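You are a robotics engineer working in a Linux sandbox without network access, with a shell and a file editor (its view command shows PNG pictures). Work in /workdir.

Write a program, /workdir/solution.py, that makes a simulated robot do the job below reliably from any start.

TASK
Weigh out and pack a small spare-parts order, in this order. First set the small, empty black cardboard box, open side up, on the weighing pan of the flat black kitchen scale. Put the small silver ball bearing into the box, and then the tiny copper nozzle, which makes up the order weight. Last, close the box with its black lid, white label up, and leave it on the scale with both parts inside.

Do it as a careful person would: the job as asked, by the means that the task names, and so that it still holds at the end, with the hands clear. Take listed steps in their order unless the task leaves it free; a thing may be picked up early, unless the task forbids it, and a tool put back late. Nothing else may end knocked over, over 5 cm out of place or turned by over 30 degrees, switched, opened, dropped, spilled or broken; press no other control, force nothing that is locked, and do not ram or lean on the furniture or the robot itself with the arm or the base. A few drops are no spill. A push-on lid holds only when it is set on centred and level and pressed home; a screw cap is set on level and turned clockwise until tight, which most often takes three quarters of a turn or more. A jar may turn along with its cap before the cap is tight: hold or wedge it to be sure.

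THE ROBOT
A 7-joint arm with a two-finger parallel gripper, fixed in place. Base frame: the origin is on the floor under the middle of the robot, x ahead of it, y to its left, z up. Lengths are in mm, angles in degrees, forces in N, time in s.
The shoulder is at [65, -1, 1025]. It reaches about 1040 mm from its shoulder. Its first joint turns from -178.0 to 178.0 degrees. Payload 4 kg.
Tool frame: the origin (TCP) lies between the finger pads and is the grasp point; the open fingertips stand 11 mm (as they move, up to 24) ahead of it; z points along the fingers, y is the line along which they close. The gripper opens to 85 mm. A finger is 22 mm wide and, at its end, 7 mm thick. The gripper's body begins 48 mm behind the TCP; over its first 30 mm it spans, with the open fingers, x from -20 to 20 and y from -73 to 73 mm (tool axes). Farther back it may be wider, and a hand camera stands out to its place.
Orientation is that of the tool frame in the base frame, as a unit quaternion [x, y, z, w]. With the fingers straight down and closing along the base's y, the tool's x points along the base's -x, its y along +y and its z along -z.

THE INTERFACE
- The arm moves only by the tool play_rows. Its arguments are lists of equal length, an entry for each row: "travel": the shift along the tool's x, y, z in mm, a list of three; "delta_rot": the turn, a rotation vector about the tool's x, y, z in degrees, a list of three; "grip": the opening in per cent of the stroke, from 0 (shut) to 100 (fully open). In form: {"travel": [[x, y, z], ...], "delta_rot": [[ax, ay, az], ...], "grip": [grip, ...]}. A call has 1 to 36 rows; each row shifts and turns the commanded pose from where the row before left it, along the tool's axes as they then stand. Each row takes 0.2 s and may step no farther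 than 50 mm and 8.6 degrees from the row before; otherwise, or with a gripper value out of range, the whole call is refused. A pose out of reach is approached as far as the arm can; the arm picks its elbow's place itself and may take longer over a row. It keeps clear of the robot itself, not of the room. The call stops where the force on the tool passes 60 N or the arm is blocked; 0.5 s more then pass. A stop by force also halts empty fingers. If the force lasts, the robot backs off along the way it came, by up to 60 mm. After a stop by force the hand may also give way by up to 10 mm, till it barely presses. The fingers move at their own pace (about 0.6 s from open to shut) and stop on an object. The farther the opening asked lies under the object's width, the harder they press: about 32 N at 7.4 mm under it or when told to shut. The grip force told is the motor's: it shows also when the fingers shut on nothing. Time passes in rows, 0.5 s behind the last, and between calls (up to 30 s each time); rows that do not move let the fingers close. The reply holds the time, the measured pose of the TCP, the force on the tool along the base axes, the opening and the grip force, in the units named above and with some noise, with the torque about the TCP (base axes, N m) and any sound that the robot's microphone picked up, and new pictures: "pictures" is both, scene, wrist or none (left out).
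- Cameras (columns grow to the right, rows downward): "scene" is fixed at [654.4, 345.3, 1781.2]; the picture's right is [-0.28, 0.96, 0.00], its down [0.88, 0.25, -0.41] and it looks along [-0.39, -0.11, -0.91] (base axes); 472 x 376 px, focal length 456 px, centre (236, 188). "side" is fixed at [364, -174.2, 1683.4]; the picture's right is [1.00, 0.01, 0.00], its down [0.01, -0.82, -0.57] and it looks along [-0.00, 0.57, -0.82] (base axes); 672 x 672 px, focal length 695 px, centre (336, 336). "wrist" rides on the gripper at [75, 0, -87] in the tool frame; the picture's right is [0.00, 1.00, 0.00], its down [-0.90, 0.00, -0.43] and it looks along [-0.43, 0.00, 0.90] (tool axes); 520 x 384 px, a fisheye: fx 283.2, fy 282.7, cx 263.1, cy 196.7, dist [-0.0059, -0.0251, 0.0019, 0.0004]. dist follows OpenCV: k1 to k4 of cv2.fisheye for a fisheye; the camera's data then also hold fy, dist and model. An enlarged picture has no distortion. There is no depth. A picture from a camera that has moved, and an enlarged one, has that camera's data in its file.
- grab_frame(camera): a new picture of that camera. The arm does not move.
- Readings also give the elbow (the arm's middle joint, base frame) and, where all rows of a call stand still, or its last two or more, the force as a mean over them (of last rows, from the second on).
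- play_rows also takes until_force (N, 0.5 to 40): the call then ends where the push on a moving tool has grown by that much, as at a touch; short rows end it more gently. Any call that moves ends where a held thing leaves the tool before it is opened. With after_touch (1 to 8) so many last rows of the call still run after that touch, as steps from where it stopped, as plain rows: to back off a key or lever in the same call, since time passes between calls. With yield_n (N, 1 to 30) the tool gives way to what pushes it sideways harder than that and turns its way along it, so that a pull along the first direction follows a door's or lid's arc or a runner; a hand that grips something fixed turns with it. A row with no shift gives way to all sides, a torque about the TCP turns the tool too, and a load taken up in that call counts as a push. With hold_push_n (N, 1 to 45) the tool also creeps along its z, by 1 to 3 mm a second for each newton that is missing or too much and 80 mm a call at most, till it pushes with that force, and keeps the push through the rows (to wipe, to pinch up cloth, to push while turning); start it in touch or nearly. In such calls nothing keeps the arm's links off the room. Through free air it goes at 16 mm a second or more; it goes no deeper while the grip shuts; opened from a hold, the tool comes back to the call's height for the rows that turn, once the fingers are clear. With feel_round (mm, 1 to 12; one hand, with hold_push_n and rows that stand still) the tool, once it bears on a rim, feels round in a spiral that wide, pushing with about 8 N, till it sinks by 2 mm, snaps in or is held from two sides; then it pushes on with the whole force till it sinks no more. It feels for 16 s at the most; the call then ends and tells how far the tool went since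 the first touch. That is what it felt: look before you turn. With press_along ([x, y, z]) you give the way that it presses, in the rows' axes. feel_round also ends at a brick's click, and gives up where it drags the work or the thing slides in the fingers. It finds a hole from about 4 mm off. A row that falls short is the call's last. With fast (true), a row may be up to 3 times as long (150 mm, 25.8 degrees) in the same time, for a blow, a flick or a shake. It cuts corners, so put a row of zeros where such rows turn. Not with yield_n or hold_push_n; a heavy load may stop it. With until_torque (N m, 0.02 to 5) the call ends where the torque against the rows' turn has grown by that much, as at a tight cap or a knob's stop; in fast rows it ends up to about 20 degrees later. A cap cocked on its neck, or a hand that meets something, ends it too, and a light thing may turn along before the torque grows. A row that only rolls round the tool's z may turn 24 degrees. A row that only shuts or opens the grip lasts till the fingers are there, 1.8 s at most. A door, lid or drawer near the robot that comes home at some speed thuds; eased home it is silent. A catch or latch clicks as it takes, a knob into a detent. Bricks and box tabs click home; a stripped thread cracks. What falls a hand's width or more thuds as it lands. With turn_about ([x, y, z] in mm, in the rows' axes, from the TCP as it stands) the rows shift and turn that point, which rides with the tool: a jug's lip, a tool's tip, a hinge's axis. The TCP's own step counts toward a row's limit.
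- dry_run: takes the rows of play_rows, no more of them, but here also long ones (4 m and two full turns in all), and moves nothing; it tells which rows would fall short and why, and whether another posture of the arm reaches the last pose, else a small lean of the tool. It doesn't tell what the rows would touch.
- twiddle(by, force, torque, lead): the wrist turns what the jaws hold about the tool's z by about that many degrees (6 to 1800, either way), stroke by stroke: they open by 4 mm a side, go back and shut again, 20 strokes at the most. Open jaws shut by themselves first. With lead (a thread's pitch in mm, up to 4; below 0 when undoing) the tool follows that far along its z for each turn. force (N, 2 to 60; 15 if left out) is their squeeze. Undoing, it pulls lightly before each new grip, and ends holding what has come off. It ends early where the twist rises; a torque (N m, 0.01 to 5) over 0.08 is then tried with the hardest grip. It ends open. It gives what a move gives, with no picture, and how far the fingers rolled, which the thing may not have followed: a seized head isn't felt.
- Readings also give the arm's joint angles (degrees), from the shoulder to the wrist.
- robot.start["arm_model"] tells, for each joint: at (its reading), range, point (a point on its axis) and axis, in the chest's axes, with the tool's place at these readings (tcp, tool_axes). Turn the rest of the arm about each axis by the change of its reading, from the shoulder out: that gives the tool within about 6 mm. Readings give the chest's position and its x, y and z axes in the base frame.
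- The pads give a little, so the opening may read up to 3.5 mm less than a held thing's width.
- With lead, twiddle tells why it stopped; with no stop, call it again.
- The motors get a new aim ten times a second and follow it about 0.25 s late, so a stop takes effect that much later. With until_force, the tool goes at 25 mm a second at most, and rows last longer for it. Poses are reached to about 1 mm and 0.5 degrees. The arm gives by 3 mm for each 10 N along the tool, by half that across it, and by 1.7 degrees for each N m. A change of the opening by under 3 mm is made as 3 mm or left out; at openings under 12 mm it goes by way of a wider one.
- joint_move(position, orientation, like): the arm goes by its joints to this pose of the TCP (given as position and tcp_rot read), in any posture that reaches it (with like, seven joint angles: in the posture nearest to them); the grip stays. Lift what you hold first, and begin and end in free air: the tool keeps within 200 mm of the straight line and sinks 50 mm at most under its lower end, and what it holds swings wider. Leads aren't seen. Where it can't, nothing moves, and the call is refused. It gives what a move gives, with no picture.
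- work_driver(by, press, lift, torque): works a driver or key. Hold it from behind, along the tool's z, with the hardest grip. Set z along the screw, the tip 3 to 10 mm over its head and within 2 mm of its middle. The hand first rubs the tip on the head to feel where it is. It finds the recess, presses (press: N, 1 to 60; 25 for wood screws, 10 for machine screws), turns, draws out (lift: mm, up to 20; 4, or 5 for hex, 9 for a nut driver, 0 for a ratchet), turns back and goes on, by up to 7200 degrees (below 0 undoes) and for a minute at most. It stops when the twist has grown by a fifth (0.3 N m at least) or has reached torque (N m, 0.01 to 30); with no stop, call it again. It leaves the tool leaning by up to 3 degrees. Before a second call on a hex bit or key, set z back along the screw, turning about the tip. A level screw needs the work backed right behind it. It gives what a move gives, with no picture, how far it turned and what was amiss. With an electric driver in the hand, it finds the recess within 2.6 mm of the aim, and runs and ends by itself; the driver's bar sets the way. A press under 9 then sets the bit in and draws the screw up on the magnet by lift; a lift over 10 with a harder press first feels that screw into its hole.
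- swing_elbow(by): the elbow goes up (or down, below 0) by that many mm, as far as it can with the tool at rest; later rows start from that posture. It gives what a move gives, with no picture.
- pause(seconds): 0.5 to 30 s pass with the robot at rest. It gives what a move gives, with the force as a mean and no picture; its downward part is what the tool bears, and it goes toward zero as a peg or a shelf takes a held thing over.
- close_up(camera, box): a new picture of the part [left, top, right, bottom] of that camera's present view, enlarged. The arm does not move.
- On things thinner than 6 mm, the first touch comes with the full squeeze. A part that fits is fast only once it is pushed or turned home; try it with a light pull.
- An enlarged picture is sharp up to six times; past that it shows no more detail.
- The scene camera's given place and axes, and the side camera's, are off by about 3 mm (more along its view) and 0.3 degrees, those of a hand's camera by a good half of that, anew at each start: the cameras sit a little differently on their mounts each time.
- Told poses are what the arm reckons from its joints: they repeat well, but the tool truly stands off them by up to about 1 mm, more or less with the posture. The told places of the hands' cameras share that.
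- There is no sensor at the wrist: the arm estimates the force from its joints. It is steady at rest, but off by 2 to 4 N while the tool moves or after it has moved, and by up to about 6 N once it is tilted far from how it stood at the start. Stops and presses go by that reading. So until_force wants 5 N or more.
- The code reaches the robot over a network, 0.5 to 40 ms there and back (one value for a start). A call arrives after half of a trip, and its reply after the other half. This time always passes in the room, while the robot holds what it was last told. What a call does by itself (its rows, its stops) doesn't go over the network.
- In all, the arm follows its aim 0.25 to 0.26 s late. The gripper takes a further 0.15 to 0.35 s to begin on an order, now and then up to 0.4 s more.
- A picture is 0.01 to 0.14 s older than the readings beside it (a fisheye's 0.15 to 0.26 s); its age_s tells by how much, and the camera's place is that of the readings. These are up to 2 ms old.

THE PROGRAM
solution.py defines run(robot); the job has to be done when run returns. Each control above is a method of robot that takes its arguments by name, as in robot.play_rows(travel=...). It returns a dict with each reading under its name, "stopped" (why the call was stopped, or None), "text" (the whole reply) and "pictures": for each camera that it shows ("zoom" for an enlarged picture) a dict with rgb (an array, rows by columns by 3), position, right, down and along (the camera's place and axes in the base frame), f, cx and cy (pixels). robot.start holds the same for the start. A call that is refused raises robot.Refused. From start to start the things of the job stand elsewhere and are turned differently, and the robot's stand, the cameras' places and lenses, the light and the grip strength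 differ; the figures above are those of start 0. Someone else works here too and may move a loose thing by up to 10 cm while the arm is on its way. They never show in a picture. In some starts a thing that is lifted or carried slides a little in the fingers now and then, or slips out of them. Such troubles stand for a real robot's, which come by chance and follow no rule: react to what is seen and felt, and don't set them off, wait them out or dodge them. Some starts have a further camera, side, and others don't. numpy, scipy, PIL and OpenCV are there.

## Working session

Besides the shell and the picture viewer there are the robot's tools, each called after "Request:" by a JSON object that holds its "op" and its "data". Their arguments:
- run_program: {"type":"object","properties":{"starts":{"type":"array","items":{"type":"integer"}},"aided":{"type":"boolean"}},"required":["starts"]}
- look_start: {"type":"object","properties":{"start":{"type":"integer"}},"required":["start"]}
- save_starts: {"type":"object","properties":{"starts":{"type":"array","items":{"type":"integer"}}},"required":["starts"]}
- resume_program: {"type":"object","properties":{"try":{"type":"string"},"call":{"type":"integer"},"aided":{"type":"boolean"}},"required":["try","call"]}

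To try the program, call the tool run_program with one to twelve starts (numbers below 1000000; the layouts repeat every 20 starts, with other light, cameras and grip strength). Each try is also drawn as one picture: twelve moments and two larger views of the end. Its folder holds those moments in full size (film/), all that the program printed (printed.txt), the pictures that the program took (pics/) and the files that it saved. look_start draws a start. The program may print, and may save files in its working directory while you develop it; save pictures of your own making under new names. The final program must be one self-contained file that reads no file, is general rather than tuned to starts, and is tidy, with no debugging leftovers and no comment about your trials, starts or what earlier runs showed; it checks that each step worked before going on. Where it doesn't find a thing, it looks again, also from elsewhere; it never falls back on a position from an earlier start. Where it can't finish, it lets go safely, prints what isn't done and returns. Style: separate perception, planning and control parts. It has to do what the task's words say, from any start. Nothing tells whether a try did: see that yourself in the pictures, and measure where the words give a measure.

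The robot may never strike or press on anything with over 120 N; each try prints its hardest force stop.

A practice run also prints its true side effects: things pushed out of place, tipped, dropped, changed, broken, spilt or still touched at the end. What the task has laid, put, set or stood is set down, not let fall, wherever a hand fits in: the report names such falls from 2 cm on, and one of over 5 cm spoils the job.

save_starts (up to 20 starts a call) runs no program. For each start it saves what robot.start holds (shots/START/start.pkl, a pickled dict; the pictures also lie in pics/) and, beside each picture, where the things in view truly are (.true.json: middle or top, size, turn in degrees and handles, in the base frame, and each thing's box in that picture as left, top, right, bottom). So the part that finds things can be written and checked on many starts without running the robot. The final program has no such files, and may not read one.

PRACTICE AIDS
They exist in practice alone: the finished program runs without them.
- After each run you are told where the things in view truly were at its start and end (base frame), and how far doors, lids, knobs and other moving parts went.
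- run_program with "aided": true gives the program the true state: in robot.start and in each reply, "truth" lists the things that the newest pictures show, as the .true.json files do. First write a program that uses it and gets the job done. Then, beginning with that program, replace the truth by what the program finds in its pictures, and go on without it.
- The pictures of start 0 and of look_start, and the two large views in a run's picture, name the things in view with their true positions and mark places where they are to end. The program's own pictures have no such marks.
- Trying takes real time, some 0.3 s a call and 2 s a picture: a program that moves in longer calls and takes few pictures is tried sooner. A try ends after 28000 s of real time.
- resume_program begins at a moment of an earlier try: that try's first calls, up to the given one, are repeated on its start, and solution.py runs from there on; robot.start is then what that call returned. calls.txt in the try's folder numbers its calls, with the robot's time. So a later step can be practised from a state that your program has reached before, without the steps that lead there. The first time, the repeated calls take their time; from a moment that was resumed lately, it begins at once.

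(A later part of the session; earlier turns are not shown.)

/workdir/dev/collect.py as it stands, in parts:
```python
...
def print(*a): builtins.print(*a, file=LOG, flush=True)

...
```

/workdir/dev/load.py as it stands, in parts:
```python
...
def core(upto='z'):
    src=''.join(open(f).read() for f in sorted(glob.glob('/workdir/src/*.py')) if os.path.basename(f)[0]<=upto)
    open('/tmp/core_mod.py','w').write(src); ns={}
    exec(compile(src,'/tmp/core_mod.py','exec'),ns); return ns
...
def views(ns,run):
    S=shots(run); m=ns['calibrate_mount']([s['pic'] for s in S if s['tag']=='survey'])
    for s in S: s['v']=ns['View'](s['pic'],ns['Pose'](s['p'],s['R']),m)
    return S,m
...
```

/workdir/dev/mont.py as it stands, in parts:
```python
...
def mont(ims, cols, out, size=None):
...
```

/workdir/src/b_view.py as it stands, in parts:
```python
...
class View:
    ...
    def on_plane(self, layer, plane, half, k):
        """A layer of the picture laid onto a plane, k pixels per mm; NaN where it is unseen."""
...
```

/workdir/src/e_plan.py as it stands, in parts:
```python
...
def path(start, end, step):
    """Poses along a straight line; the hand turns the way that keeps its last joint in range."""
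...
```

Request:
{"op": "run_program", "data": {"starts": [1,2,3,4,5,6], "aided": true}}

```text
start 1: the program ran to its end; ended at 162 s after 118 calls; force stops 0; side effects: none; picture: runs/010_start1/film.png
truly, at the start (base frame, mm): nozzle box middle [477.0, 169.0, 887.0], turned -19.0 degrees; kitchen scale pan top [444.0, 473.0, 898.0], turned -45.0 degrees; ball bearing middle [622.0, 144.0, 883.0], turned -8.0 degrees; copper nozzle middle [550.0, 231.0, 886.0], turned -136.0 degrees; nozzle box lid middle [369.0, 276.0, 886.0], turned 32.0 degrees; kitchen scale tare button middle [409.0, 360.0, 899.0], slid to -0.0 (shut 0.0, open 2.0); kitchen scale middle [431.0, 460.0, 889.0], turned -45.0 degrees
truly, at the end (base frame, mm): nozzle box middle [440.0, 475.0, 905.0], turned 46.0 degrees; kitchen scale pan top [444.0, 473.0, 898.0], turned -45.0 degrees; ball bearing middle [442.0, 471.0, 903.0], turned 110.0 degrees; copper nozzle middle [449.0, 487.0, 906.0], turned -132.0 degrees; nozzle box lid middle [441.0, 476.0, 908.0], turned 46.0 degrees; kitchen scale middle [431.0, 460.0, 889.0], turned -45.0 degrees; kitchen scale tare button middle [409.0, 360.0, 899.0], slid to -0.0 (shut 0.0, open 2.0); frame corner screw middle [352.0, 666.0, 902.0], turned to 0.0 degrees (shut 0.0, open 1440.0); frame corner middle [390.0, 673.0, 889.0], turned -45.0 degrees; steel parts dish middle [721.0, 460.0, 901.0], turned -45.0 degrees; orange test cube middle [700.0, 608.0, 890.0], turned 5.0 degrees; white test cube middle [741.0, 586.0, 890.0], turned -20.0 degrees; blue test cube middle [759.0, 545.0, 890.0], turned -45.0 degrees; glass wash jar middle [261.0, 785.0, 925.0], turned -45.0 degrees; filament dryer cord middle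 [684.0, 743.0, 891.0]; filament dryer dial middle [512.0, 837.0, 923.0], turned to 0.0 degrees (shut 0.0, open 180.0)
truly, parts that move: kitchen scale tare button slides from 0 (shut) to 2 (open) mm: -0 at the start, -0 to -0 on the way, -0 at the end; spares case latch slides from 0 (shut) to 26 (open) mm: 0 at the start, 0 to 0 on the way, 0 at the end; spares case lid turns from 0 (shut) to 96 (open) degrees: -0 at the start, -0 to -0 on the way, -0 at the end; frame corner screw turns from 0 (shut) to 1440 (open) degrees: 0 at the start, 0 to 0 on the way, 0 at the end; filament dryer dial turns from 0 (shut) to 180 (open) degrees: 0 at the start, 0 to 0 on the way, 0 at the end
Done: the box stands closed on the scale with the bearing and the nozzle in it.

start 2: the program ran to its end; ended at 168 s after 123 calls; force stops 0; side effects: none; picture: runs/010_start2/film.png
truly, at the start (base frame, mm): nozzle box middle [543.0, 83.0, 887.0], turned -39.0 degrees; kitchen scale pan top [409.0, 437.0, 898.0], turned -45.0 degrees; ball bearing middle [605.0, 322.0, 883.0], turned 165.0 degrees; copper nozzle middle [245.0, 334.0, 886.0], turned -156.0 degrees; nozzle box lid middle [409.0, 164.0, 886.0], turned 74.0 degrees; kitchen scale tare button middle [374.0, 325.0, 899.0], slid to -0.0 (shut 0.0, open 2.0)
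truly, at the end (base frame, mm): nozzle box middle [408.0, 441.0, 905.0], turned 45.0 degrees; kitchen scale pan top [409.0, 437.0, 898.0], turned -45.0 degrees; ball bearing middle [408.0, 436.0, 903.0], turned -74.0 degrees; copper nozzle middle [418.0, 450.0, 906.0], turned -178.0 degrees; nozzle box lid middle [407.0, 441.0, 908.0], turned 45.0 degrees; kitchen scale middle [396.0, 424.0, 889.0], turned -45.0 degrees; kitchen scale tare button middle [374.0, 325.0, 899.0], slid to -0.0 (shut 0.0, open 2.0); frame corner screw middle [317.0, 631.0, 902.0], turned to 0.0 degrees (shut 0.0, open 1440.0); frame corner middle [354.0, 637.0, 889.0], turned -45.0 degrees; steel parts dish middle [686.0, 424.0, 901.0], turned -45.0 degrees; orange test cube middle [665.0, 573.0, 890.0], turned 5.0 degrees; white test cube middle [706.0, 550.0, 890.0], turned -20.0 degrees; blue test cube middle [724.0, 509.0, 890.0], turned -45.0 degrees; glass wash jar middle [226.0, 750.0, 925.0], turned -45.0 degrees; filament dryer cord middle [649.0, 707.0, 891.0]; filament dryer dial middle [477.0, 802.0, 923.0], turned to 0.0 degrees (shut 0.0, open 180.0)
truly, parts that move: kitchen scale tare button slides from 0 (shut) to 2 (open) mm: -0 at the start, -0 to -0 on the way, -0 at the end; spares case latch slides from 0 (shut) to 26 (open) mm: 0 at the start, 0 to 0 on the way, 0 at the end; spares case lid turns from 0 (shut) to 96 (open) degrees: -0 at the start, -0 to -0 on the way, -0 at the end; frame corner screw turns from 0 (shut) to 1440 (open) degrees: 0 at the start, 0 to 0 on the way, 0 at the end; filament dryer dial turns from 0 (shut) to 180 (open) degrees: 0 at the start, 0 to 0 on the way, 0 at the end
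Done: the box stands closed on the scale with the bearing and the nozzle in it.

start 3: the program ran to its end; ended at 170 s after 126 calls; force stops 0; side effects: none; picture: runs/010_start3/film.png
truly, at the start (base frame, mm): nozzle box middle [486.0, 372.0, 887.0], turned 155.0 degrees; kitchen scale pan top [444.0, 543.0, 898.0], turned -45.0 degrees; ball bearing middle [515.0, 310.0, 883.0], turned -47.0 degrees; copper nozzle middle [558.0, 501.0, 886.0], turned -29.0 degrees; nozzle box lid middle [616.0, 256.0, 886.0], turned 81.0 degrees; kitchen scale tare button middle [409.0, 431.0, 899.0], slid to -0.0 (shut 0.0, open 2.0); kitchen scale middle [431.0, 531.0, 889.0], turned -45.0 degrees
truly, at the end (base frame, mm): nozzle box middle [444.0, 547.0, 905.0], turned -135.0 degrees; kitchen scale pan top [444.0, 543.0, 898.0], turned -45.0 degrees; ball bearing middle [445.0, 542.0, 903.0], turned 55.0 degrees; copper nozzle middle [452.0, 560.0, 906.0], turned -74.0 degrees; nozzle box lid middle [444.0, 547.0, 908.0], turned 45.0 degrees; kitchen scale middle [431.0, 531.0, 889.0], turned -45.0 degrees; kitchen scale tare button middle [409.0, 431.0, 899.0], slid to -0.0 (shut 0.0, open 2.0); frame corner screw middle [352.0, 737.0, 902.0], turned to 0.0 degrees (shut 0.0, open 1440.0); frame corner middle [389.0, 744.0, 889.0], turned -45.0 degrees; steel parts dish middle [721.0, 531.0, 901.0], turned -45.0 degrees; orange test cube middle [700.0, 679.0, 890.0], turned 5.0 degrees; white test cube middle [741.0, 656.0, 890.0], turned -20.0 degrees; blue test cube middle [759.0, 615.0, 890.0], turned -45.0 degrees; glass wash jar middle [261.0, 856.0, 925.0], turned -45.0 degrees; filament dryer cord middle [684.0, 813.0,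 891.0]; filament dryer dial middle [512.0, 908.0, 923.0], turned to 0.0 degrees (shut 0.0, open 180.0)
truly, parts that move: kitchen scale tare button slides from 0 (shut) to 2 (open) mm: -0 at the start, -0 to -0 on the way, -0 at the end; spares case lid turns from 0 (shut) to 96 (open) degrees: -0 at the start, -0 to -0 on the way, -0 at the end; spares case latch slides from 0 (shut) to 26 (open) mm: 0 at the start, 0 to 0 on the way, 0 at the end; frame corner screw turns from 0 (shut) to 1440 (open) degrees: 0 at the start, 0 to 0 on the way, 0 at the end; filament dryer dial turns from 0 (shut) to 180 (open) degrees: 0 at the start, 0 to 0 on the way, 0 at the end
Done: the box stands closed on the scale with the bearing and the nozzle in it.

start 4: the program ran to its end; ended at 159 s after 181 calls; force stops 0; side effects: none; picture: runs/010_start4/film.png
truly, at the start (base frame, mm): nozzle box middle [641.0, 82.0, 887.0], turned 173.0 degrees; kitchen scale pan top [444.0, 473.0, 898.0], turned -45.0 degrees; ball bearing middle [525.0, 359.0, 883.0], turned 149.0 degrees; copper nozzle middle [438.0, 284.0, 886.0], turned 18.0 degrees; nozzle box lid middle [620.0, 352.0, 886.0], turned -37.0 degrees; kitchen scale tare button middle [409.0, 360.0, 899.0], slid to -0.0 (shut 0.0, open 2.0); kitchen scale middle [431.0, 460.0, 889.0], turned -45.0 degrees
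truly, at the end (base frame, mm): nozzle box middle [641.0, 82.0, 887.0], turned 173.0 degrees; kitchen scale pan top [444.0, 473.0, 898.0], turned -45.0 degrees; ball bearing middle [525.0, 359.0, 883.0], turned 149.0 degrees; copper nozzle middle [438.0, 284.0, 886.0], turned 18.0 degrees; nozzle box lid middle [620.0, 352.0, 886.0], turned -37.0 degrees; spares case latch middle [803.0, 266.0, 965.0], slid to 0.0 (shut 0.0, open 26.0); spares case lid middle [876.0, 279.0, 977.0], turned to -0.0 degrees (shut 0.0, open 96.0); spares case middle [873.0, 278.0, 924.0], turned -80.0 degrees; kitchen scale tare button middle [409.0, 360.0, 899.0], slid to -0.0 (shut 0.0, open 2.0); steel parts dish middle [721.0, 460.0, 901.0], turned -45.0 degrees
truly, parts that move: kitchen scale tare button slides from 0 (shut) to 2 (open) mm: -0 at the start, -0 to -0 on the way, -0 at the end; spares case latch slides from 0 (shut) to 26 (open) mm: 0 at the start, 0 to 0 on the way, 0 at the end; spares case lid turns from 0 (shut) to 96 (open) degrees: -0 at the start, -0 to -0 on the way, -0 at the end; frame corner screw turns from 0 (shut) to 1440 (open) degrees: 0 at the start, 0 to 0 on the way, 0 at the end
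Trying again: the box has moved.
Trying again: the box has moved.
Trying again: the box has moved.
Trying again: the box has moved.
Trying again: the box has moved.
Trying again: the box has moved.
Trying again: the box has moved.
Trying again: the box has moved.
Trying again: the box has moved.
Trying again: the box has moved.
Trying again: the box has moved.
Trying again: the box has moved.
Trying again: the box has moved.
Trying again: the box has moved.
Trying again: the box has moved.
Trying again: the box has moved.
Not done: the box is not on the scale's pan (too many setbacks).

start 5: the program ran to its end; ended at 175 s after 134 calls; force stops 0; side effects: none; picture: runs/010_start5/film.png
truly, at the start (base frame, mm): nozzle box middle [570.0, 445.0, 887.0], turned 61.0 degrees; kitchen scale pan top [409.0, 508.0, 898.0], turned -45.0 degrees; ball bearing middle [404.0, 312.0, 883.0], turned -51.0 degrees; copper nozzle middle [556.0, 147.0, 886.0], turned -97.0 degrees; nozzle box lid middle [477.0, 202.0, 886.0], turned 71.0 degrees; kitchen scale tare button middle [374.0, 395.0, 899.0], slid to -0.0 (shut 0.0, open 2.0); kitchen scale middle [396.0, 495.0, 889.0], turned -45.0 degrees
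truly, at the end (base frame, mm): nozzle box middle [407.0, 512.0, 905.0], turned 45.0 degrees; kitchen scale pan top [409.0, 508.0, 898.0], turned -45.0 degrees; ball bearing middle [408.0, 506.0, 903.0], turned 71.0 degrees; copper nozzle middle [415.0, 524.0, 906.0], turned -51.0 degrees; nozzle box lid middle [407.0, 512.0, 908.0], turned 45.0 degrees; kitchen scale middle [396.0, 495.0, 889.0], turned -45.0 degrees; kitchen scale tare button middle [374.0, 395.0, 899.0], slid to -0.0 (shut 0.0, open 2.0); frame corner screw middle [317.0, 702.0, 902.0], turned to 0.0 degrees (shut 0.0, open 1440.0); frame corner middle [354.0, 708.0, 889.0], turned -45.0 degrees; steel parts dish middle [686.0, 495.0, 901.0], turned -45.0 degrees; orange test cube middle [664.0, 644.0, 890.0], turned 5.0 degrees; white test cube middle [705.0, 621.0, 890.0], turned -20.0 degrees; blue test cube middle [724.0, 580.0, 890.0], turned -45.0 degrees; glass wash jar middle [226.0, 820.0, 925.0], turned -45.0 degrees; filament dryer cord middle [649.0, 778.0, 891.0]; spares case latch middle [768.0, 301.0, 965.0], slid to 0.0 (shut 0.0, open 26.0)
truly, parts that move: kitchen scale tare button slides from 0 (shut) to 2 (open) mm: -0 at the start, -0 to -0 on the way, -0 at the end; spares case latch slides from 0 (shut) to 26 (open) mm: 0 at the start, 0 to 0 on the way, 0 at the end; spares case lid turns from 0 (shut) to 96 (open) degrees: -0 at the start, -0 to -0 on the way, -0 at the end; frame corner screw turns from 0 (shut) to 1440 (open) degrees: 0 at the start, 0 to 0 on the way, 0 at the end; filament dryer dial turns from 0 (shut) to 180 (open) degrees: 0 at the start, 0 to 0 on the way, 0 at the end
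Trying again: the bearing has moved.
Done: the box stands closed on the scale with the bearing and the nozzle in it.

start 6: the program ran to its end; ended at 185 s after 137 calls; force stops 0; side effects: spares case was pushed out of place; picture: runs/010_start6/film.png
truly, at the start (base frame, mm): nozzle box middle [554.0, 210.0, 887.0], turned 22.0 degrees; kitchen scale pan top [409.0, 508.0, 898.0], turned -45.0 degrees; ball bearing middle [761.0, 121.0, 883.0], turned 15.0 degrees; copper nozzle middle [636.0, 207.0, 886.0], turned 133.0 degrees; nozzle box lid middle [433.0, 359.0, 886.0], turned 41.0 degrees
truly, at the end (base frame, mm): nozzle box middle [407.0, 512.0, 905.0], turned 45.0 degrees; kitchen scale pan top [409.0, 508.0, 898.0], turned -45.0 degrees; ball bearing middle [409.0, 506.0, 903.0], turned 147.0 degrees; copper nozzle middle [415.0, 523.0, 906.0], turned 164.0 degrees; nozzle box lid middle [408.0, 512.0, 908.0], turned 45.0 degrees; kitchen scale middle [396.0, 495.0, 889.0], turned -45.0 degrees; kitchen scale tare button middle [374.0, 395.0, 899.0], slid to -0.0 (shut 0.0, open 2.0); frame corner screw middle [317.0, 702.0, 902.0], turned to 0.0 degrees (shut 0.0, open 1440.0); frame corner middle [354.0, 708.0, 889.0], turned -45.0 degrees; steel parts dish middle [686.0, 495.0, 901.0], turned -45.0 degrees; orange test cube middle [664.0, 644.0, 890.0], turned 5.0 degrees; white test cube middle [705.0, 621.0, 890.0], turned -20.0 degrees; blue test cube middle [724.0, 580.0, 890.0], turned -45.0 degrees; spares case latch middle [736.0, 367.0, 965.0], slid to 0.0 (shut 0.0, open 26.0); glass wash jar middle [226.0, 820.0, 925.0], turned -45.0 degrees; filament dryer cord middle [649.0, 778.0, 891.0]
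truly, parts that move: kitchen scale tare button slides from 0 (shut) to 2 (open) mm: -0 at the start, -0 to -0 on the way, -0 at the end; spares case latch slides from 0 (shut) to 26 (open) mm: 0 at the start, 0 to 0 on the way, 0 at the end; spares case lid turns from 0 (shut) to 96 (open) degrees: -0 at the start, -0 to -0 on the way, -0 at the end; frame corner screw turns from 0 (shut) to 1440 (open) degrees: 0 at the start, 0 to 0 on the way, 0 at the end; filament dryer dial turns from 0 (shut) to 180 (open) degrees: 0 at the start, 0 to 0 on the way, 0 at the end; printer door turns from 0 (shut) to 100 (open) degrees: 57.1 at the start, 57.1 to 57.1 on the way, 57.1 at the end; printer menu dial turns from 0 (shut) to 240 (open) degrees: 0 at the start, 0 to 0 on the way, 0 at the end
Trying again: the bearing has moved.
Done: the box stands closed on the scale with the bearing and the nozzle in it.
```

```bash
cd /workdir && echo START4; grep -vE "^   #" runs/010_start4/log.txt | cut -c1-220 | sed -n 1,24p; echo START6; grep -nE "bearing|detour|#(3[0-9]|4[0-9]|5[0-9]|6[0-9]|7[0-2]) " runs/010_start6/log.txt | cut -c1-190 | head -80
```

```text
START4
calibrate_mount(({position[ 455.2   69.2 1289.3],right[ 0.2 -1.  -0. ],down[-1.  -0.2  0. ],along[-0.  0. -1.],f400.50,cx260.10,cy365.80,age_s0.20,rgbarr(520, 520, 3)},{position[ 613.2   97.5 1289.6],right[ 0.2 -1.   0. 
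measure_bench((V1,V2,V3)) -> (877.59,0.42,0.18) 9.9s
find_scale( V6 [393.  578.1 877.6] 220) -> True 2.1s
find( box V1 [558.2  89.6 877.6] 280 True) -> 1.00[643.2 81.3 877.6 y0.0 t0.0] 0.7s TRUE [641.0, 82.0, 887.0] y173.0 t0 foot880.0
find( box V2 [718.1 116.6 877.6] 280 True) -> 0.99[643.1 81.5 877.6 y165.0 t0.0] 116.0s TRUE [641.0, 82.0, 887.0] y173.0 t0 foot880.0
find( box V3 [606.1 384.3 877.6] 280 True) -> 0.72[543.3 130.3 877.6 y165.0 t0.0] 1.0s TRUE [641.0, 82.0, 887.0] y173.0 t0 foot880.0
find( box V4 [475.8 292.5 877.6] 280 True) -> None 0.8s TRUE [641.0, 82.0, 887.0] y173.0 t0 foot880.0
find( box V5 [313.  440.9 877.6] 280 True) -> None 100.1s TRUE [641.0, 82.0, 887.0] y173.0 t0 foot880.0
find( box V6 [393.  578.1 877.6] 280 True) -> 0.66[318.8 855.1 877.6 y165.0 t0.0] 0.4s TRUE [641.0, 82.0, 887.0] y173.0 t0 foot880.0
find( box V7 [643.2  81.3 877.6] 16 True) -> 0.99[641.6 81.7 877.6 y165.0 t0.0] 0.0s TRUE [641.0, 82.0, 887.0] y173.0 t0 foot880.0
find( box V8 [641.6  81.7 877.6] 12) -> 0.85[640.3 81.2 872.5 y173.3 t0.0] 0.1s TRUE [641.0, 82.0, 887.0] y173.0 t0 foot880.0
locate( box) -> ([640.3 81.2 872.5 y173.3 t0.0],V7) 228.1s TRUE [641.0, 82.0, 887.0] y173.0 t0 foot880.0
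contents( V9 [640.3 81.2 872.5 y173.3 t0.0]) -> {} 0.0s
next_step() -> set_box 228.7s
find( box V10 [640.3  81.2 872.5] 16 True) -> 0.99[642.0 81.2 877.6 y0.0 t0.0] 0.0s TRUE [641.0, 82.0, 887.0] y173.0 t0 foot880.0
find( box V11 [642.   81.2 877.6] 12) -> 0.76[649.3 80.3 880.4 y173.2 t0.0] 0.2s TRUE [641.0, 82.0, 887.0] y173.0 t0 foot880.0
locate( box) -> ([649.3 80.3 880.4 y173.2 t0.0],V10) 1.7s TRUE [641.0, 82.0, 887.0] y173.0 t0 foot880.0
plan_grip(box [649.3 80.3 880.4 y173.2 t0.0] arr(95, 3) 877.59 ([444.6 470.6 907.6 y45.0 t0.0],[444.6 470.6 907.6 y-135.0 t0.0]) False) -> grip[0.0 0.0 25.8 y180.0 t0.0]w39.5 0.0s TRUE [641.0, 82.0, 887.0] y173.0 t0 foot
confirm( box V12 [649.3 80.3 880.4 y173.2 t0.0]) -> [641.1 81.1 879.0 y173.4 t0.0] 0.3s TRUE [641.0, 82.0, 887.0] y173.0 t0 foot880.0
pick( box ([444.6 470.6 907.6 y45.0 t0.0],[444.6 470.6 907.6 y-135.0 t0.0])) RAISED Setback the box has moved TRUE [641.0, 82.0, 887.0] y173.0 t0 foot880.0
let_go() -> None 0.5s
find( box V13 [649.3  80.3 880.4] 16 True) -> 0.99[641.0 82.0 877.6 y0.0 t0.0] 0.0s TRUE [641.0, 82.0, 887.0] y173.0 t0 foot880.0
find( box V14 [641.   82.  877.6] 12) -> 0.71[650.1 80.3 880.8 y173.1 t0.0] 0.3s TRUE [641.0, 82.0, 887.0] y173.0 t0 foot880.0
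locate( box) -> ([650.1 80.3 880.8 y173.1 t0.0],V13) 2.2s TRUE [641.0, 82.0, 887.0] y173.0 t0 foot880.0
START6
37:   #30 play_ n2 [553.7 209.8 905.0 y22.1 t0.0] w51.2/0.0 F[-0.8, 2.3, 1.6] j3=-13.3 j4=79.2 t59.8  
38:   #31 play_ n1 [553.7 209.8 905.1 y22.1 t0.0] w39.3/18.2 F[-0.8, 2.2, 1.7] j3=-13.3 j4=79.2 t61.1  
40:plan_detour([553.4 209.7 909.4] [409.3 507.2 909.4] arr(95, 3)) -> [534.6 307.9 909.4] 0.0s
41:   #32 play_ n3 [553.3 209.8 934.5 y22.1 t0.0] w39.3/18.5 F[-2.3, 2.0, 2.3] j3=-13.6 j4=76.6 t62.2  
42:   #33 play_ n5 [534.6 307.9 934.3 y22.1 t0.0] w39.3/18.6 F[-1.8, 1.3, 1.2] j3=-13.1 j4=69.2 t63.7  
43:   #34 play_ n10 [409.3 507.8 934.7 y44.9 t0.3] w39.3/17.8 F[-0.5, 0.0, 0.5] j3=-17.2 j4=54.1 t66.2  
44:   #35 play_ n2 [409.4 507.6 930.1 y44.9 t0.3] w39.3/18.1 F[-1.5, 1.7, 0.2] j3=-17.1 j4=54.5 t67.1  
45:   #36 play_ n10 [409.6 508.2 925.1 y44.9 t0.1] w39.3/18.2 F[-0.5, 0.8, 0.5] j3=-17.0 j4=55.6 t69.5 stopped in row 9: the force on the tool changed by 
46:   #37 play_ n2 [409.6 508.2 925.1 y44.9 t0.1] w39.3/17.9 F[-0.4, 0.8, 0.5] j3=-17.0 j4=55.6 t70.4  
47:   #38 play_ n1 [409.6 508.2 925.1 y44.9 t0.1] w51.6/0.1 F[-0.5, 0.9, 0.1] j3=-17.0 j4=55.6 t71.3  
48:   #39 play_ n4 [409.8 507.8 967.5 y44.9 t0.1] w51.6/0.1 F[-1.3, 2.0, 0.3] j3=-17.1 j4=50.4 t72.6  
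49:   #40 play_ n6 [392.2 483.2 1028.3 y55.4 t25.4] w85.2/0.1 F[-1.2, 2.7, 0.2] j3=-21.8 j4=87.2 t74.3  
56:find( bearing V1 [562.6  89.9 879.4] 280 True) -> 0.95[761.1 120.9 879.4 y0.0 t0.0] 0.3s TRUE [761.0, 121.0, 883.0] y15.0 t0 foot880.0
57:find( bearing V2 [719.1 116.3 879.4] 280 True) -> 0.95[762.6 119.8 879.4 y0.0 t0.0] 0.4s TRUE [761.0, 121.0, 883.0] y15.0 t0 foot880.0
58:find( bearing V3 [607.8 384.4 879.4] 280 True) -> None 0.4s TRUE [761.0, 121.0, 883.0] y15.0 t0 foot880.0
59:find( bearing V4 [476.7 291.9 879.4] 280 True) -> None 0.3s TRUE [761.0, 121.0, 883.0] y15.0 t0 foot880.0
60:find( bearing V5 [314.4 441.9 879.4] 280 True) -> None 0.8s TRUE [761.0, 121.0, 883.0] y15.0 t0 foot880.0
61:find( bearing V6 [394.5 580.6 879.4] 280 True) -> None 1.3s TRUE [761.0, 121.0, 883.0] y15.0 t0 foot880.0
62:   #44 play_ n14 [733.3 114.0 1027.6 y9.9 t25.3] w85.2/0.0 F[-1.2, 1.4, 0.1] j3=-6.7 j4=65.7 t80.8  
63:find( bearing V17 [762.6 119.8 879.4] 16 True) -> 0.96[761.1 119.3 879.4 y0.0 t0.0] 0.0s TRUE [761.0, 121.0, 883.0] y15.0 t0 foot880.0
64:find( bearing V18 [761.1 119.3 879.4] 12) -> 1.00[761.2 119.4 880.8 y-0.0 t0.4] 0.1s TRUE [761.0, 121.0, 883.0] y15.0 t0 foot880.0
65:locate( bearing) -> ([761.2 119.4 880.8 y-0.0 t0.4],V17) 7.1s TRUE [761.0, 121.0, 883.0] y15.0 t0 foot880.0
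66:plan_grip(bearing [761.2 119.4 880.8 y0.0 t0.0] arr(480, 3) 879.38 () False) -> grip[-0.6 -0.2 27.0 y15.0 t6.0]w22.0 0.1s TRUE [761.0, 121.0, 883.0] y15.0 t0 foot880.0
67:   #47 play_ n5 [760.7 119.0 949.6 y15.0 t6.0] w34.5/0.0 F[0.1, 0.3, 0.3] j3=-6.3 j4=25.3 t82.6  
68:confirm( bearing V19 [761.2 119.4 880.8 y0.0 t0.0]) -> [760.9 119.6 880.5 y0.0 t0.1] 0.0s TRUE [777.0, 84.0, 883.0] y16.0 t0 foot880.0
69:   #49 play_ n3 [760.2 119.1 927.0 y15.0 t6.0] w34.5/0.0 F[-1.3, 0.7, 0.4] j3=-6.3 j4=30.2 t83.7  
70:   #50 play_ n5 [760.5 119.6 906.4 y15.0 t5.9] w34.5/0.1 F[-0.4, 1.2, 1.5] j3=-6.3 j4=33.4 t85.2  
71:confirm( bearing V20 [760.9 119.6 880.5 y0.0 t0.0]) -> None 0.1s TRUE [797.0, 41.0, 883.0] y14.0 t0 foot880.0
72:pick( bearing) RAISED Setback the bearing has moved TRUE [797.0, 41.0, 883.0] y14.0 t0 foot880.0
73:   #52 play_ n4 [760.7 119.1 948.3 y15.0 t5.7] w34.5/0.1 F[-1.7, 2.0, 1.3] j3=-6.2 j4=24.5 t86.6  
75:   #53 play_ n15 [392.1 482.4 1028.5 y55.6 t25.5] w84.8/0.0 F[-2.0, 2.3, 0.8] j3=-19.3 j4=87.5 t90.3  
82:   #57 play_ n14 [731.9 113.6 1027.6 y9.9 t25.2] w84.8/0.1 F[-2.6, -0.6, 1.9] j3=-4.3 j4=66.3 t94.2  
83:find( bearing V24 [761.2 119.4 880.8] 16 True) -> None 0.0s TRUE [797.0, 41.0, 883.0] y14.0 t0 foot880.0
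84:find( bearing V24 [761.2 119.4 880.8] 120 True) -> 0.97[797.7 39.9 879.4 y0.0 t0.0] 0.1s TRUE [797.0, 41.0, 883.0] y14.0 t0 foot880.0
85:   #59 play_ n4 [767.9 37.6 1027.8 y3.0 t25.1] w84.8/0.0 F[-2.8, 1.4, 1.4] j3=-2.2 j4=58.5 t95.8  
86:find( bearing V25 [797.7  39.9 879.4] 16 True) -> 0.97[797.2 40.4 879.4 y0.0 t0.0] 0.0s TRUE [797.0, 41.0, 883.0] y14.0 t0 foot880.0
87:find( bearing V26 [797.2  40.4 879.4] 12) -> 1.00[797.2 40.3 881.1 y-0.0 t0.7] 0.0s TRUE [797.0, 41.0, 883.0] y14.0 t0 foot880.0
88:locate( bearing) -> ([797.2 40.3 881.1 y-0.0 t0.7],V25) 4.0s TRUE [797.0, 41.0, 883.0] y14.0 t0 foot880.0
89:plan_grip(bearing [797.2 40.3 881.1 y0.0 t0.0] arr(161, 3) 879.38 () False) -> grip[-1.3 0.0 27.5 y0.0 t12.0]w22.0 0.0s TRUE [797.0, 41.0, 883.0] y14.0 t0 foot880.0
90:   #62 play_ n4 [796.1 39.7 949.6 y0.2 t11.9] w34.1/0.1 F[0.3, 0.3, 0.6] j3=-0.6 j4=30.1 t97.4  
91:confirm( bearing V27 [797.2 40.3 881.1 y0.0 t0.0]) -> [797.4 40.2 881.3 y-0.0 t0.1] 0.0s TRUE [797.0, 41.0, 883.0] y14.0 t0 foot880.0
92:   #64 play_ n3 [796.0 39.9 928.3 y0.2 t11.9] w34.1/0.0 F[-1.1, 0.6, 2.6] j3=-0.6 j4=33.6 t98.5  
93:   #65 play_ n5 [796.3 39.7 907.7 y0.2 t11.8] w34.1/0.0 F[-1.3, 0.6, 1.0] j3=-0.6 j4=36.4 t100.0  
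94:confirm( bearing V28 [797.4 40.2 881.3 y0.0 t0.0]) -> [797.7 40.2 880.2 y0.0 t0.2] 0.0s TRUE [797.0, 41.0, 883.0] y14.0 t0 foot880.0
95:   #67 play_ n2 [796.2 40.0 906.8 y0.2 t11.9] w34.1/0.0 F[-0.9, 1.3, 1.9] j3=-0.6 j4=36.6 t100.9  
96:   #68 play_ n2 [797.2 39.6 907.8 y0.2 t11.9] w34.1/0.1 F[-2.1, 0.5, 2.3] j3=-0.6 j4=36.0 t101.8  
97:   #69 play_ n2 [796.4 41.0 907.7 y-0.3 t11.9] w34.1/0.1 F[-1.2, 1.4, 0.9] j3=-0.4 j4=36.4 t102.7  
98:   #70 play_ n1 [796.4 40.6 907.7 y-0.5 t11.9] w22.0/22.4 F[-1.9, 1.3, -0.3] j3=-0.7 j4=36.7 t103.8  
99:pick( bearing) -> None 8.8s TRUE [797.0, 41.0, 884.0] y14.0 t0 foot880.0
100:plan_drop(bearing grip[-1.3 0.0 27.5 y0.0 t12.0]w22.0 [409.8 508.1 897.4 y44.9 t0.0] ()) -> [408.2 505.5 932.2 y134.9 t0.0] 0.0s TRUE [797.0, 41.0, 884.0] y14.0 t0 foot880.0
101:plan_detour([797.7  40.2 921.4] [455.7 462.1 921.4] arr(161, 3)) -> [833.5 133.6 921.4] 0.0s
102:   #71 play_ n4 [796.4 40.3 948.5 y-0.5 t11.9] w22.0/21.5 F[-0.1, 1.9, 1.0] j3=-0.6 j4=29.9 t105.2  
103:   #72 play_ n5 [829.9 133.2 948.8 y-0.8 t17.9] w22.0/22.1 F[-1.5, 0.1, 0.0] j3=0.8 j4=22.5 t106.7  
107:plan_drop(bearing grip[-1.3 0.0 27.5 y0.0 t12.0]w22.0 [409.5 508.3 897.4 y44.9 t0.0] ()) -> [407.9 505.6 932.2 y134.9 t0.0] 0.0s TRUE [457.0, 465.0, 926.0] y149.0 t12 foot920.0
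118:contents( V32 [408.4 507.0 897.4 y44.7 t0.0]) -> {bearing[410.1 501.0 899.4 y44.7 t0.0]} 0.0s
142:plan_detour([637.2 207.5 921.4] [362.1 461.4 921.4] arr(127, 3)) -> [563.7 275.3 921.4] 0.0s
159:contents( V41 [408.0 506.6 897.2 y44.7 t0.0]) -> {bearing[410.1 500.2 899.2 y44.7 t0.0],nozzle[416.4 516.9 899.2 y111.8 t0.0]} 0.0s
181:plan_detour([432.7 359.1 921.2] [453.7 460.3 921.2] arr(1465, 3)) -> [443.2 409.7 921.2] 0.0s
```

View /workdir/runs/010_start6/film.png

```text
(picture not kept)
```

```bash
cd /workdir && cat >> dev/load.py <<'E'
def rv(ns,run):
    """views of a traced run"""
    V=pickle.load(open(f'/workdir/runs/{run}/views.pkl','rb'))
    class L:
        def __len__(s): return len(V)
        def truth(s,i): return V[i]['truth']
        def __getitem__(s,i):
            v=V[i]; pic=dict(v['pic'],rgb=cv2.imdecode(v['pic']['rgb'],1))
            return ns['View'](pic,ns['Pose'](v['p'],v['R']),ns['Pose'](v['mount'],ns['MOUNT'].R))
    return L()
def im(view,g=0.6): return (255*(view.rgb[...,::-1]/255.)**g).astype(np.uint8)
E
cat dev/mont.py; cat > /tmp/a.py <<'E'
import sys; sys.path.insert(0,'/workdir/dev')
from load import *
ns=core('d'); V=rv(ns,'010_start4')
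ims=[im(V[i],0.5) for i in (8,11,12,14)]
print([i.shape for i in ims])
cv2.imwrite('/workdir/v/a.png',np.vstack([np.hstack([cv2.resize(i,(500,500)) for i in ims[:2]]),np.hstack([cv2.resize(i,(500,500)) for i in ims[2:]])]))
E
python3 /tmp/a.py
```

```text
import sys, cv2, numpy as np
def mont(ims, cols, out, size=None):
    if size is None:
        h=max(i.shape[0] for i in ims); w=max(i.shape[1] for i in ims)
    else: w,h=size
    T=[]
    for i in ims:
        if i.ndim==2: i=cv2.cvtColor(i,cv2.COLOR_GRAY2BGR)
        if size is not None:
            k=min(w/i.shape[1],h/i.shape[0]); i=cv2.resize(i,None,fx=k,fy=k,interpolation=cv2.INTER_AREA)[:h,:w]
        t=np.zeros((h,w,3),np.uint8); t[:i.shape[0],:i.shape[1]]=i; T.append(t)
    while len(T)%cols: T.append(np.zeros((h,w,3),np.uint8))
    cv2.imwrite(out,np.vstack([np.hstack(T[r:r+cols]) for r in range(0,len(T),cols)]))
if __name__=='__main__':
    out,cols=sys.argv[1],int(sys.argv[2])
    fs=sys.argv[3:]; size=None; g=1
    while fs[0].startswith('-'):
        if fs[0][1]=='s': size=(int(fs[0][2:]),)*2
        if fs[0][1]=='g': g=float(fs[0][2:])
        fs=fs[1:]
    mont([(255*(cv2.imread(f)/255.)**g).astype(np.uint8) for f in fs],cols,out,size)
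[(520, 520, 3), (520, 520, 3), (520, 520, 3), (520, 520, 3)]
```

View /workdir/v/a.png

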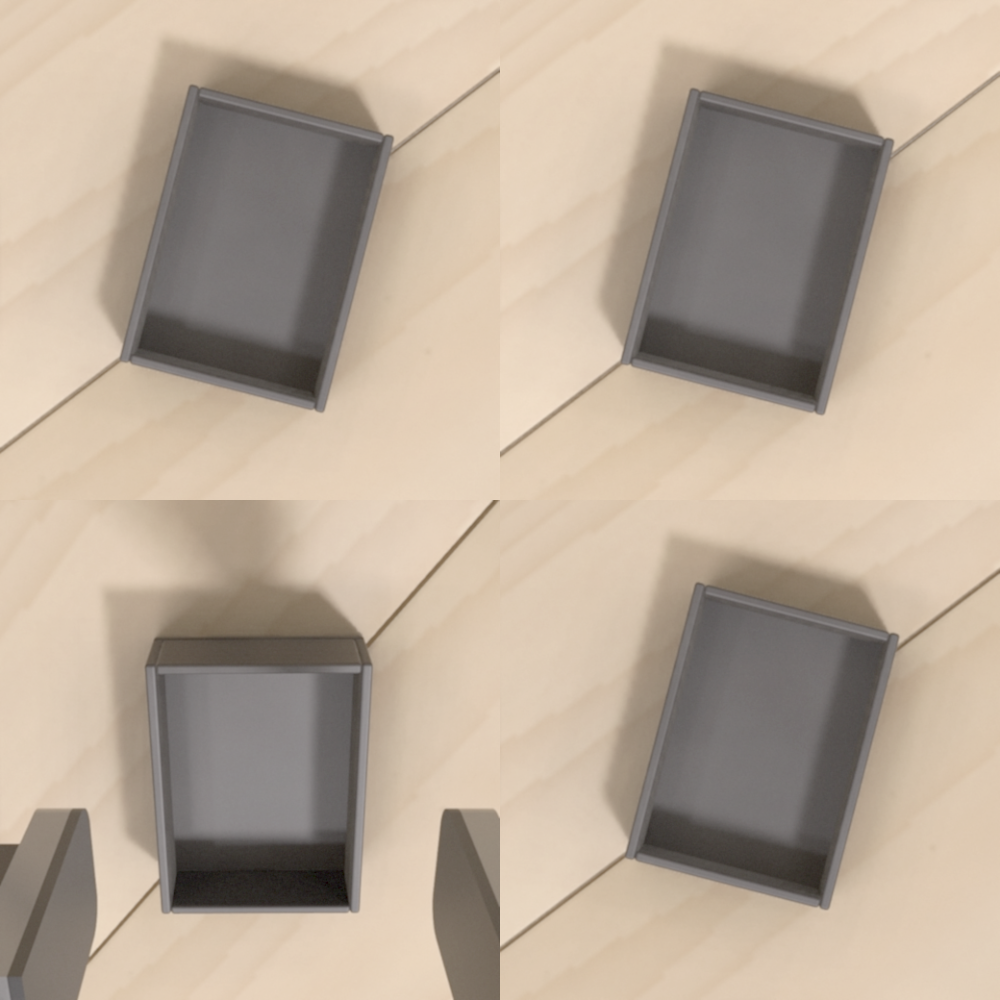

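```bash
cd /workdir && cat > /tmp/a.py <<'E'
import sys; sys.path.insert(0,'/workdir/dev')
from load import *
ns=core('d'); ims=[]
for r in ('010_start6','010_start3','010_start4'):
    V=rv(ns,r); vs=[V[i] for i in range(1,7)]
    b=ns['measure_bench'](vs); print(b)
    plane=ns['level'](500,300,b.z); k=0.25; half=700
    free=np.max([np.nan_to_num(v.on_plane(cv2.GaussianBlur(1-ns['neutral'](v,b),(0,0),2),plane,half,k)) for v in vs],0)
    rgb=np.nanmedian([np.dstack([v.on_plane(v.rgb[...,c].copy(),plane,half,k) for c in (2,1,0)]) for v in vs],0)
    ims+=[np.nan_to_num(rgb).astype(np.uint8)[::-1],np.uint8(255*(free>0.5))[::-1]]
mont([cv2.resize(i,None,fx=1.4,fy=1.4) for i in ims[0::2]+ims[1::2]],3,'/workdir/v/a.png')
E
python3 /tmp/a.py 2>&1 | grep -v -i warn
```

```text
  rgb=np.nanmedian([np.dstack([v.on_plane(v.rgb[...,c].copy(),plane,half,k) for c in (2,1,0)]) for v in vs],0)
Bench(z=np.float64(877.0560818559302), warm=np.float32(0.3650484), red=np.float32(0.15342808))
Bench(z=np.float64(877.2961233262633), warm=np.float32(0.30562305), red=np.float32(0.12187767))
Bench(z=np.float64(877.5878868789173), warm=np.float32(0.41859913), red=np.float32(0.18260288))
```

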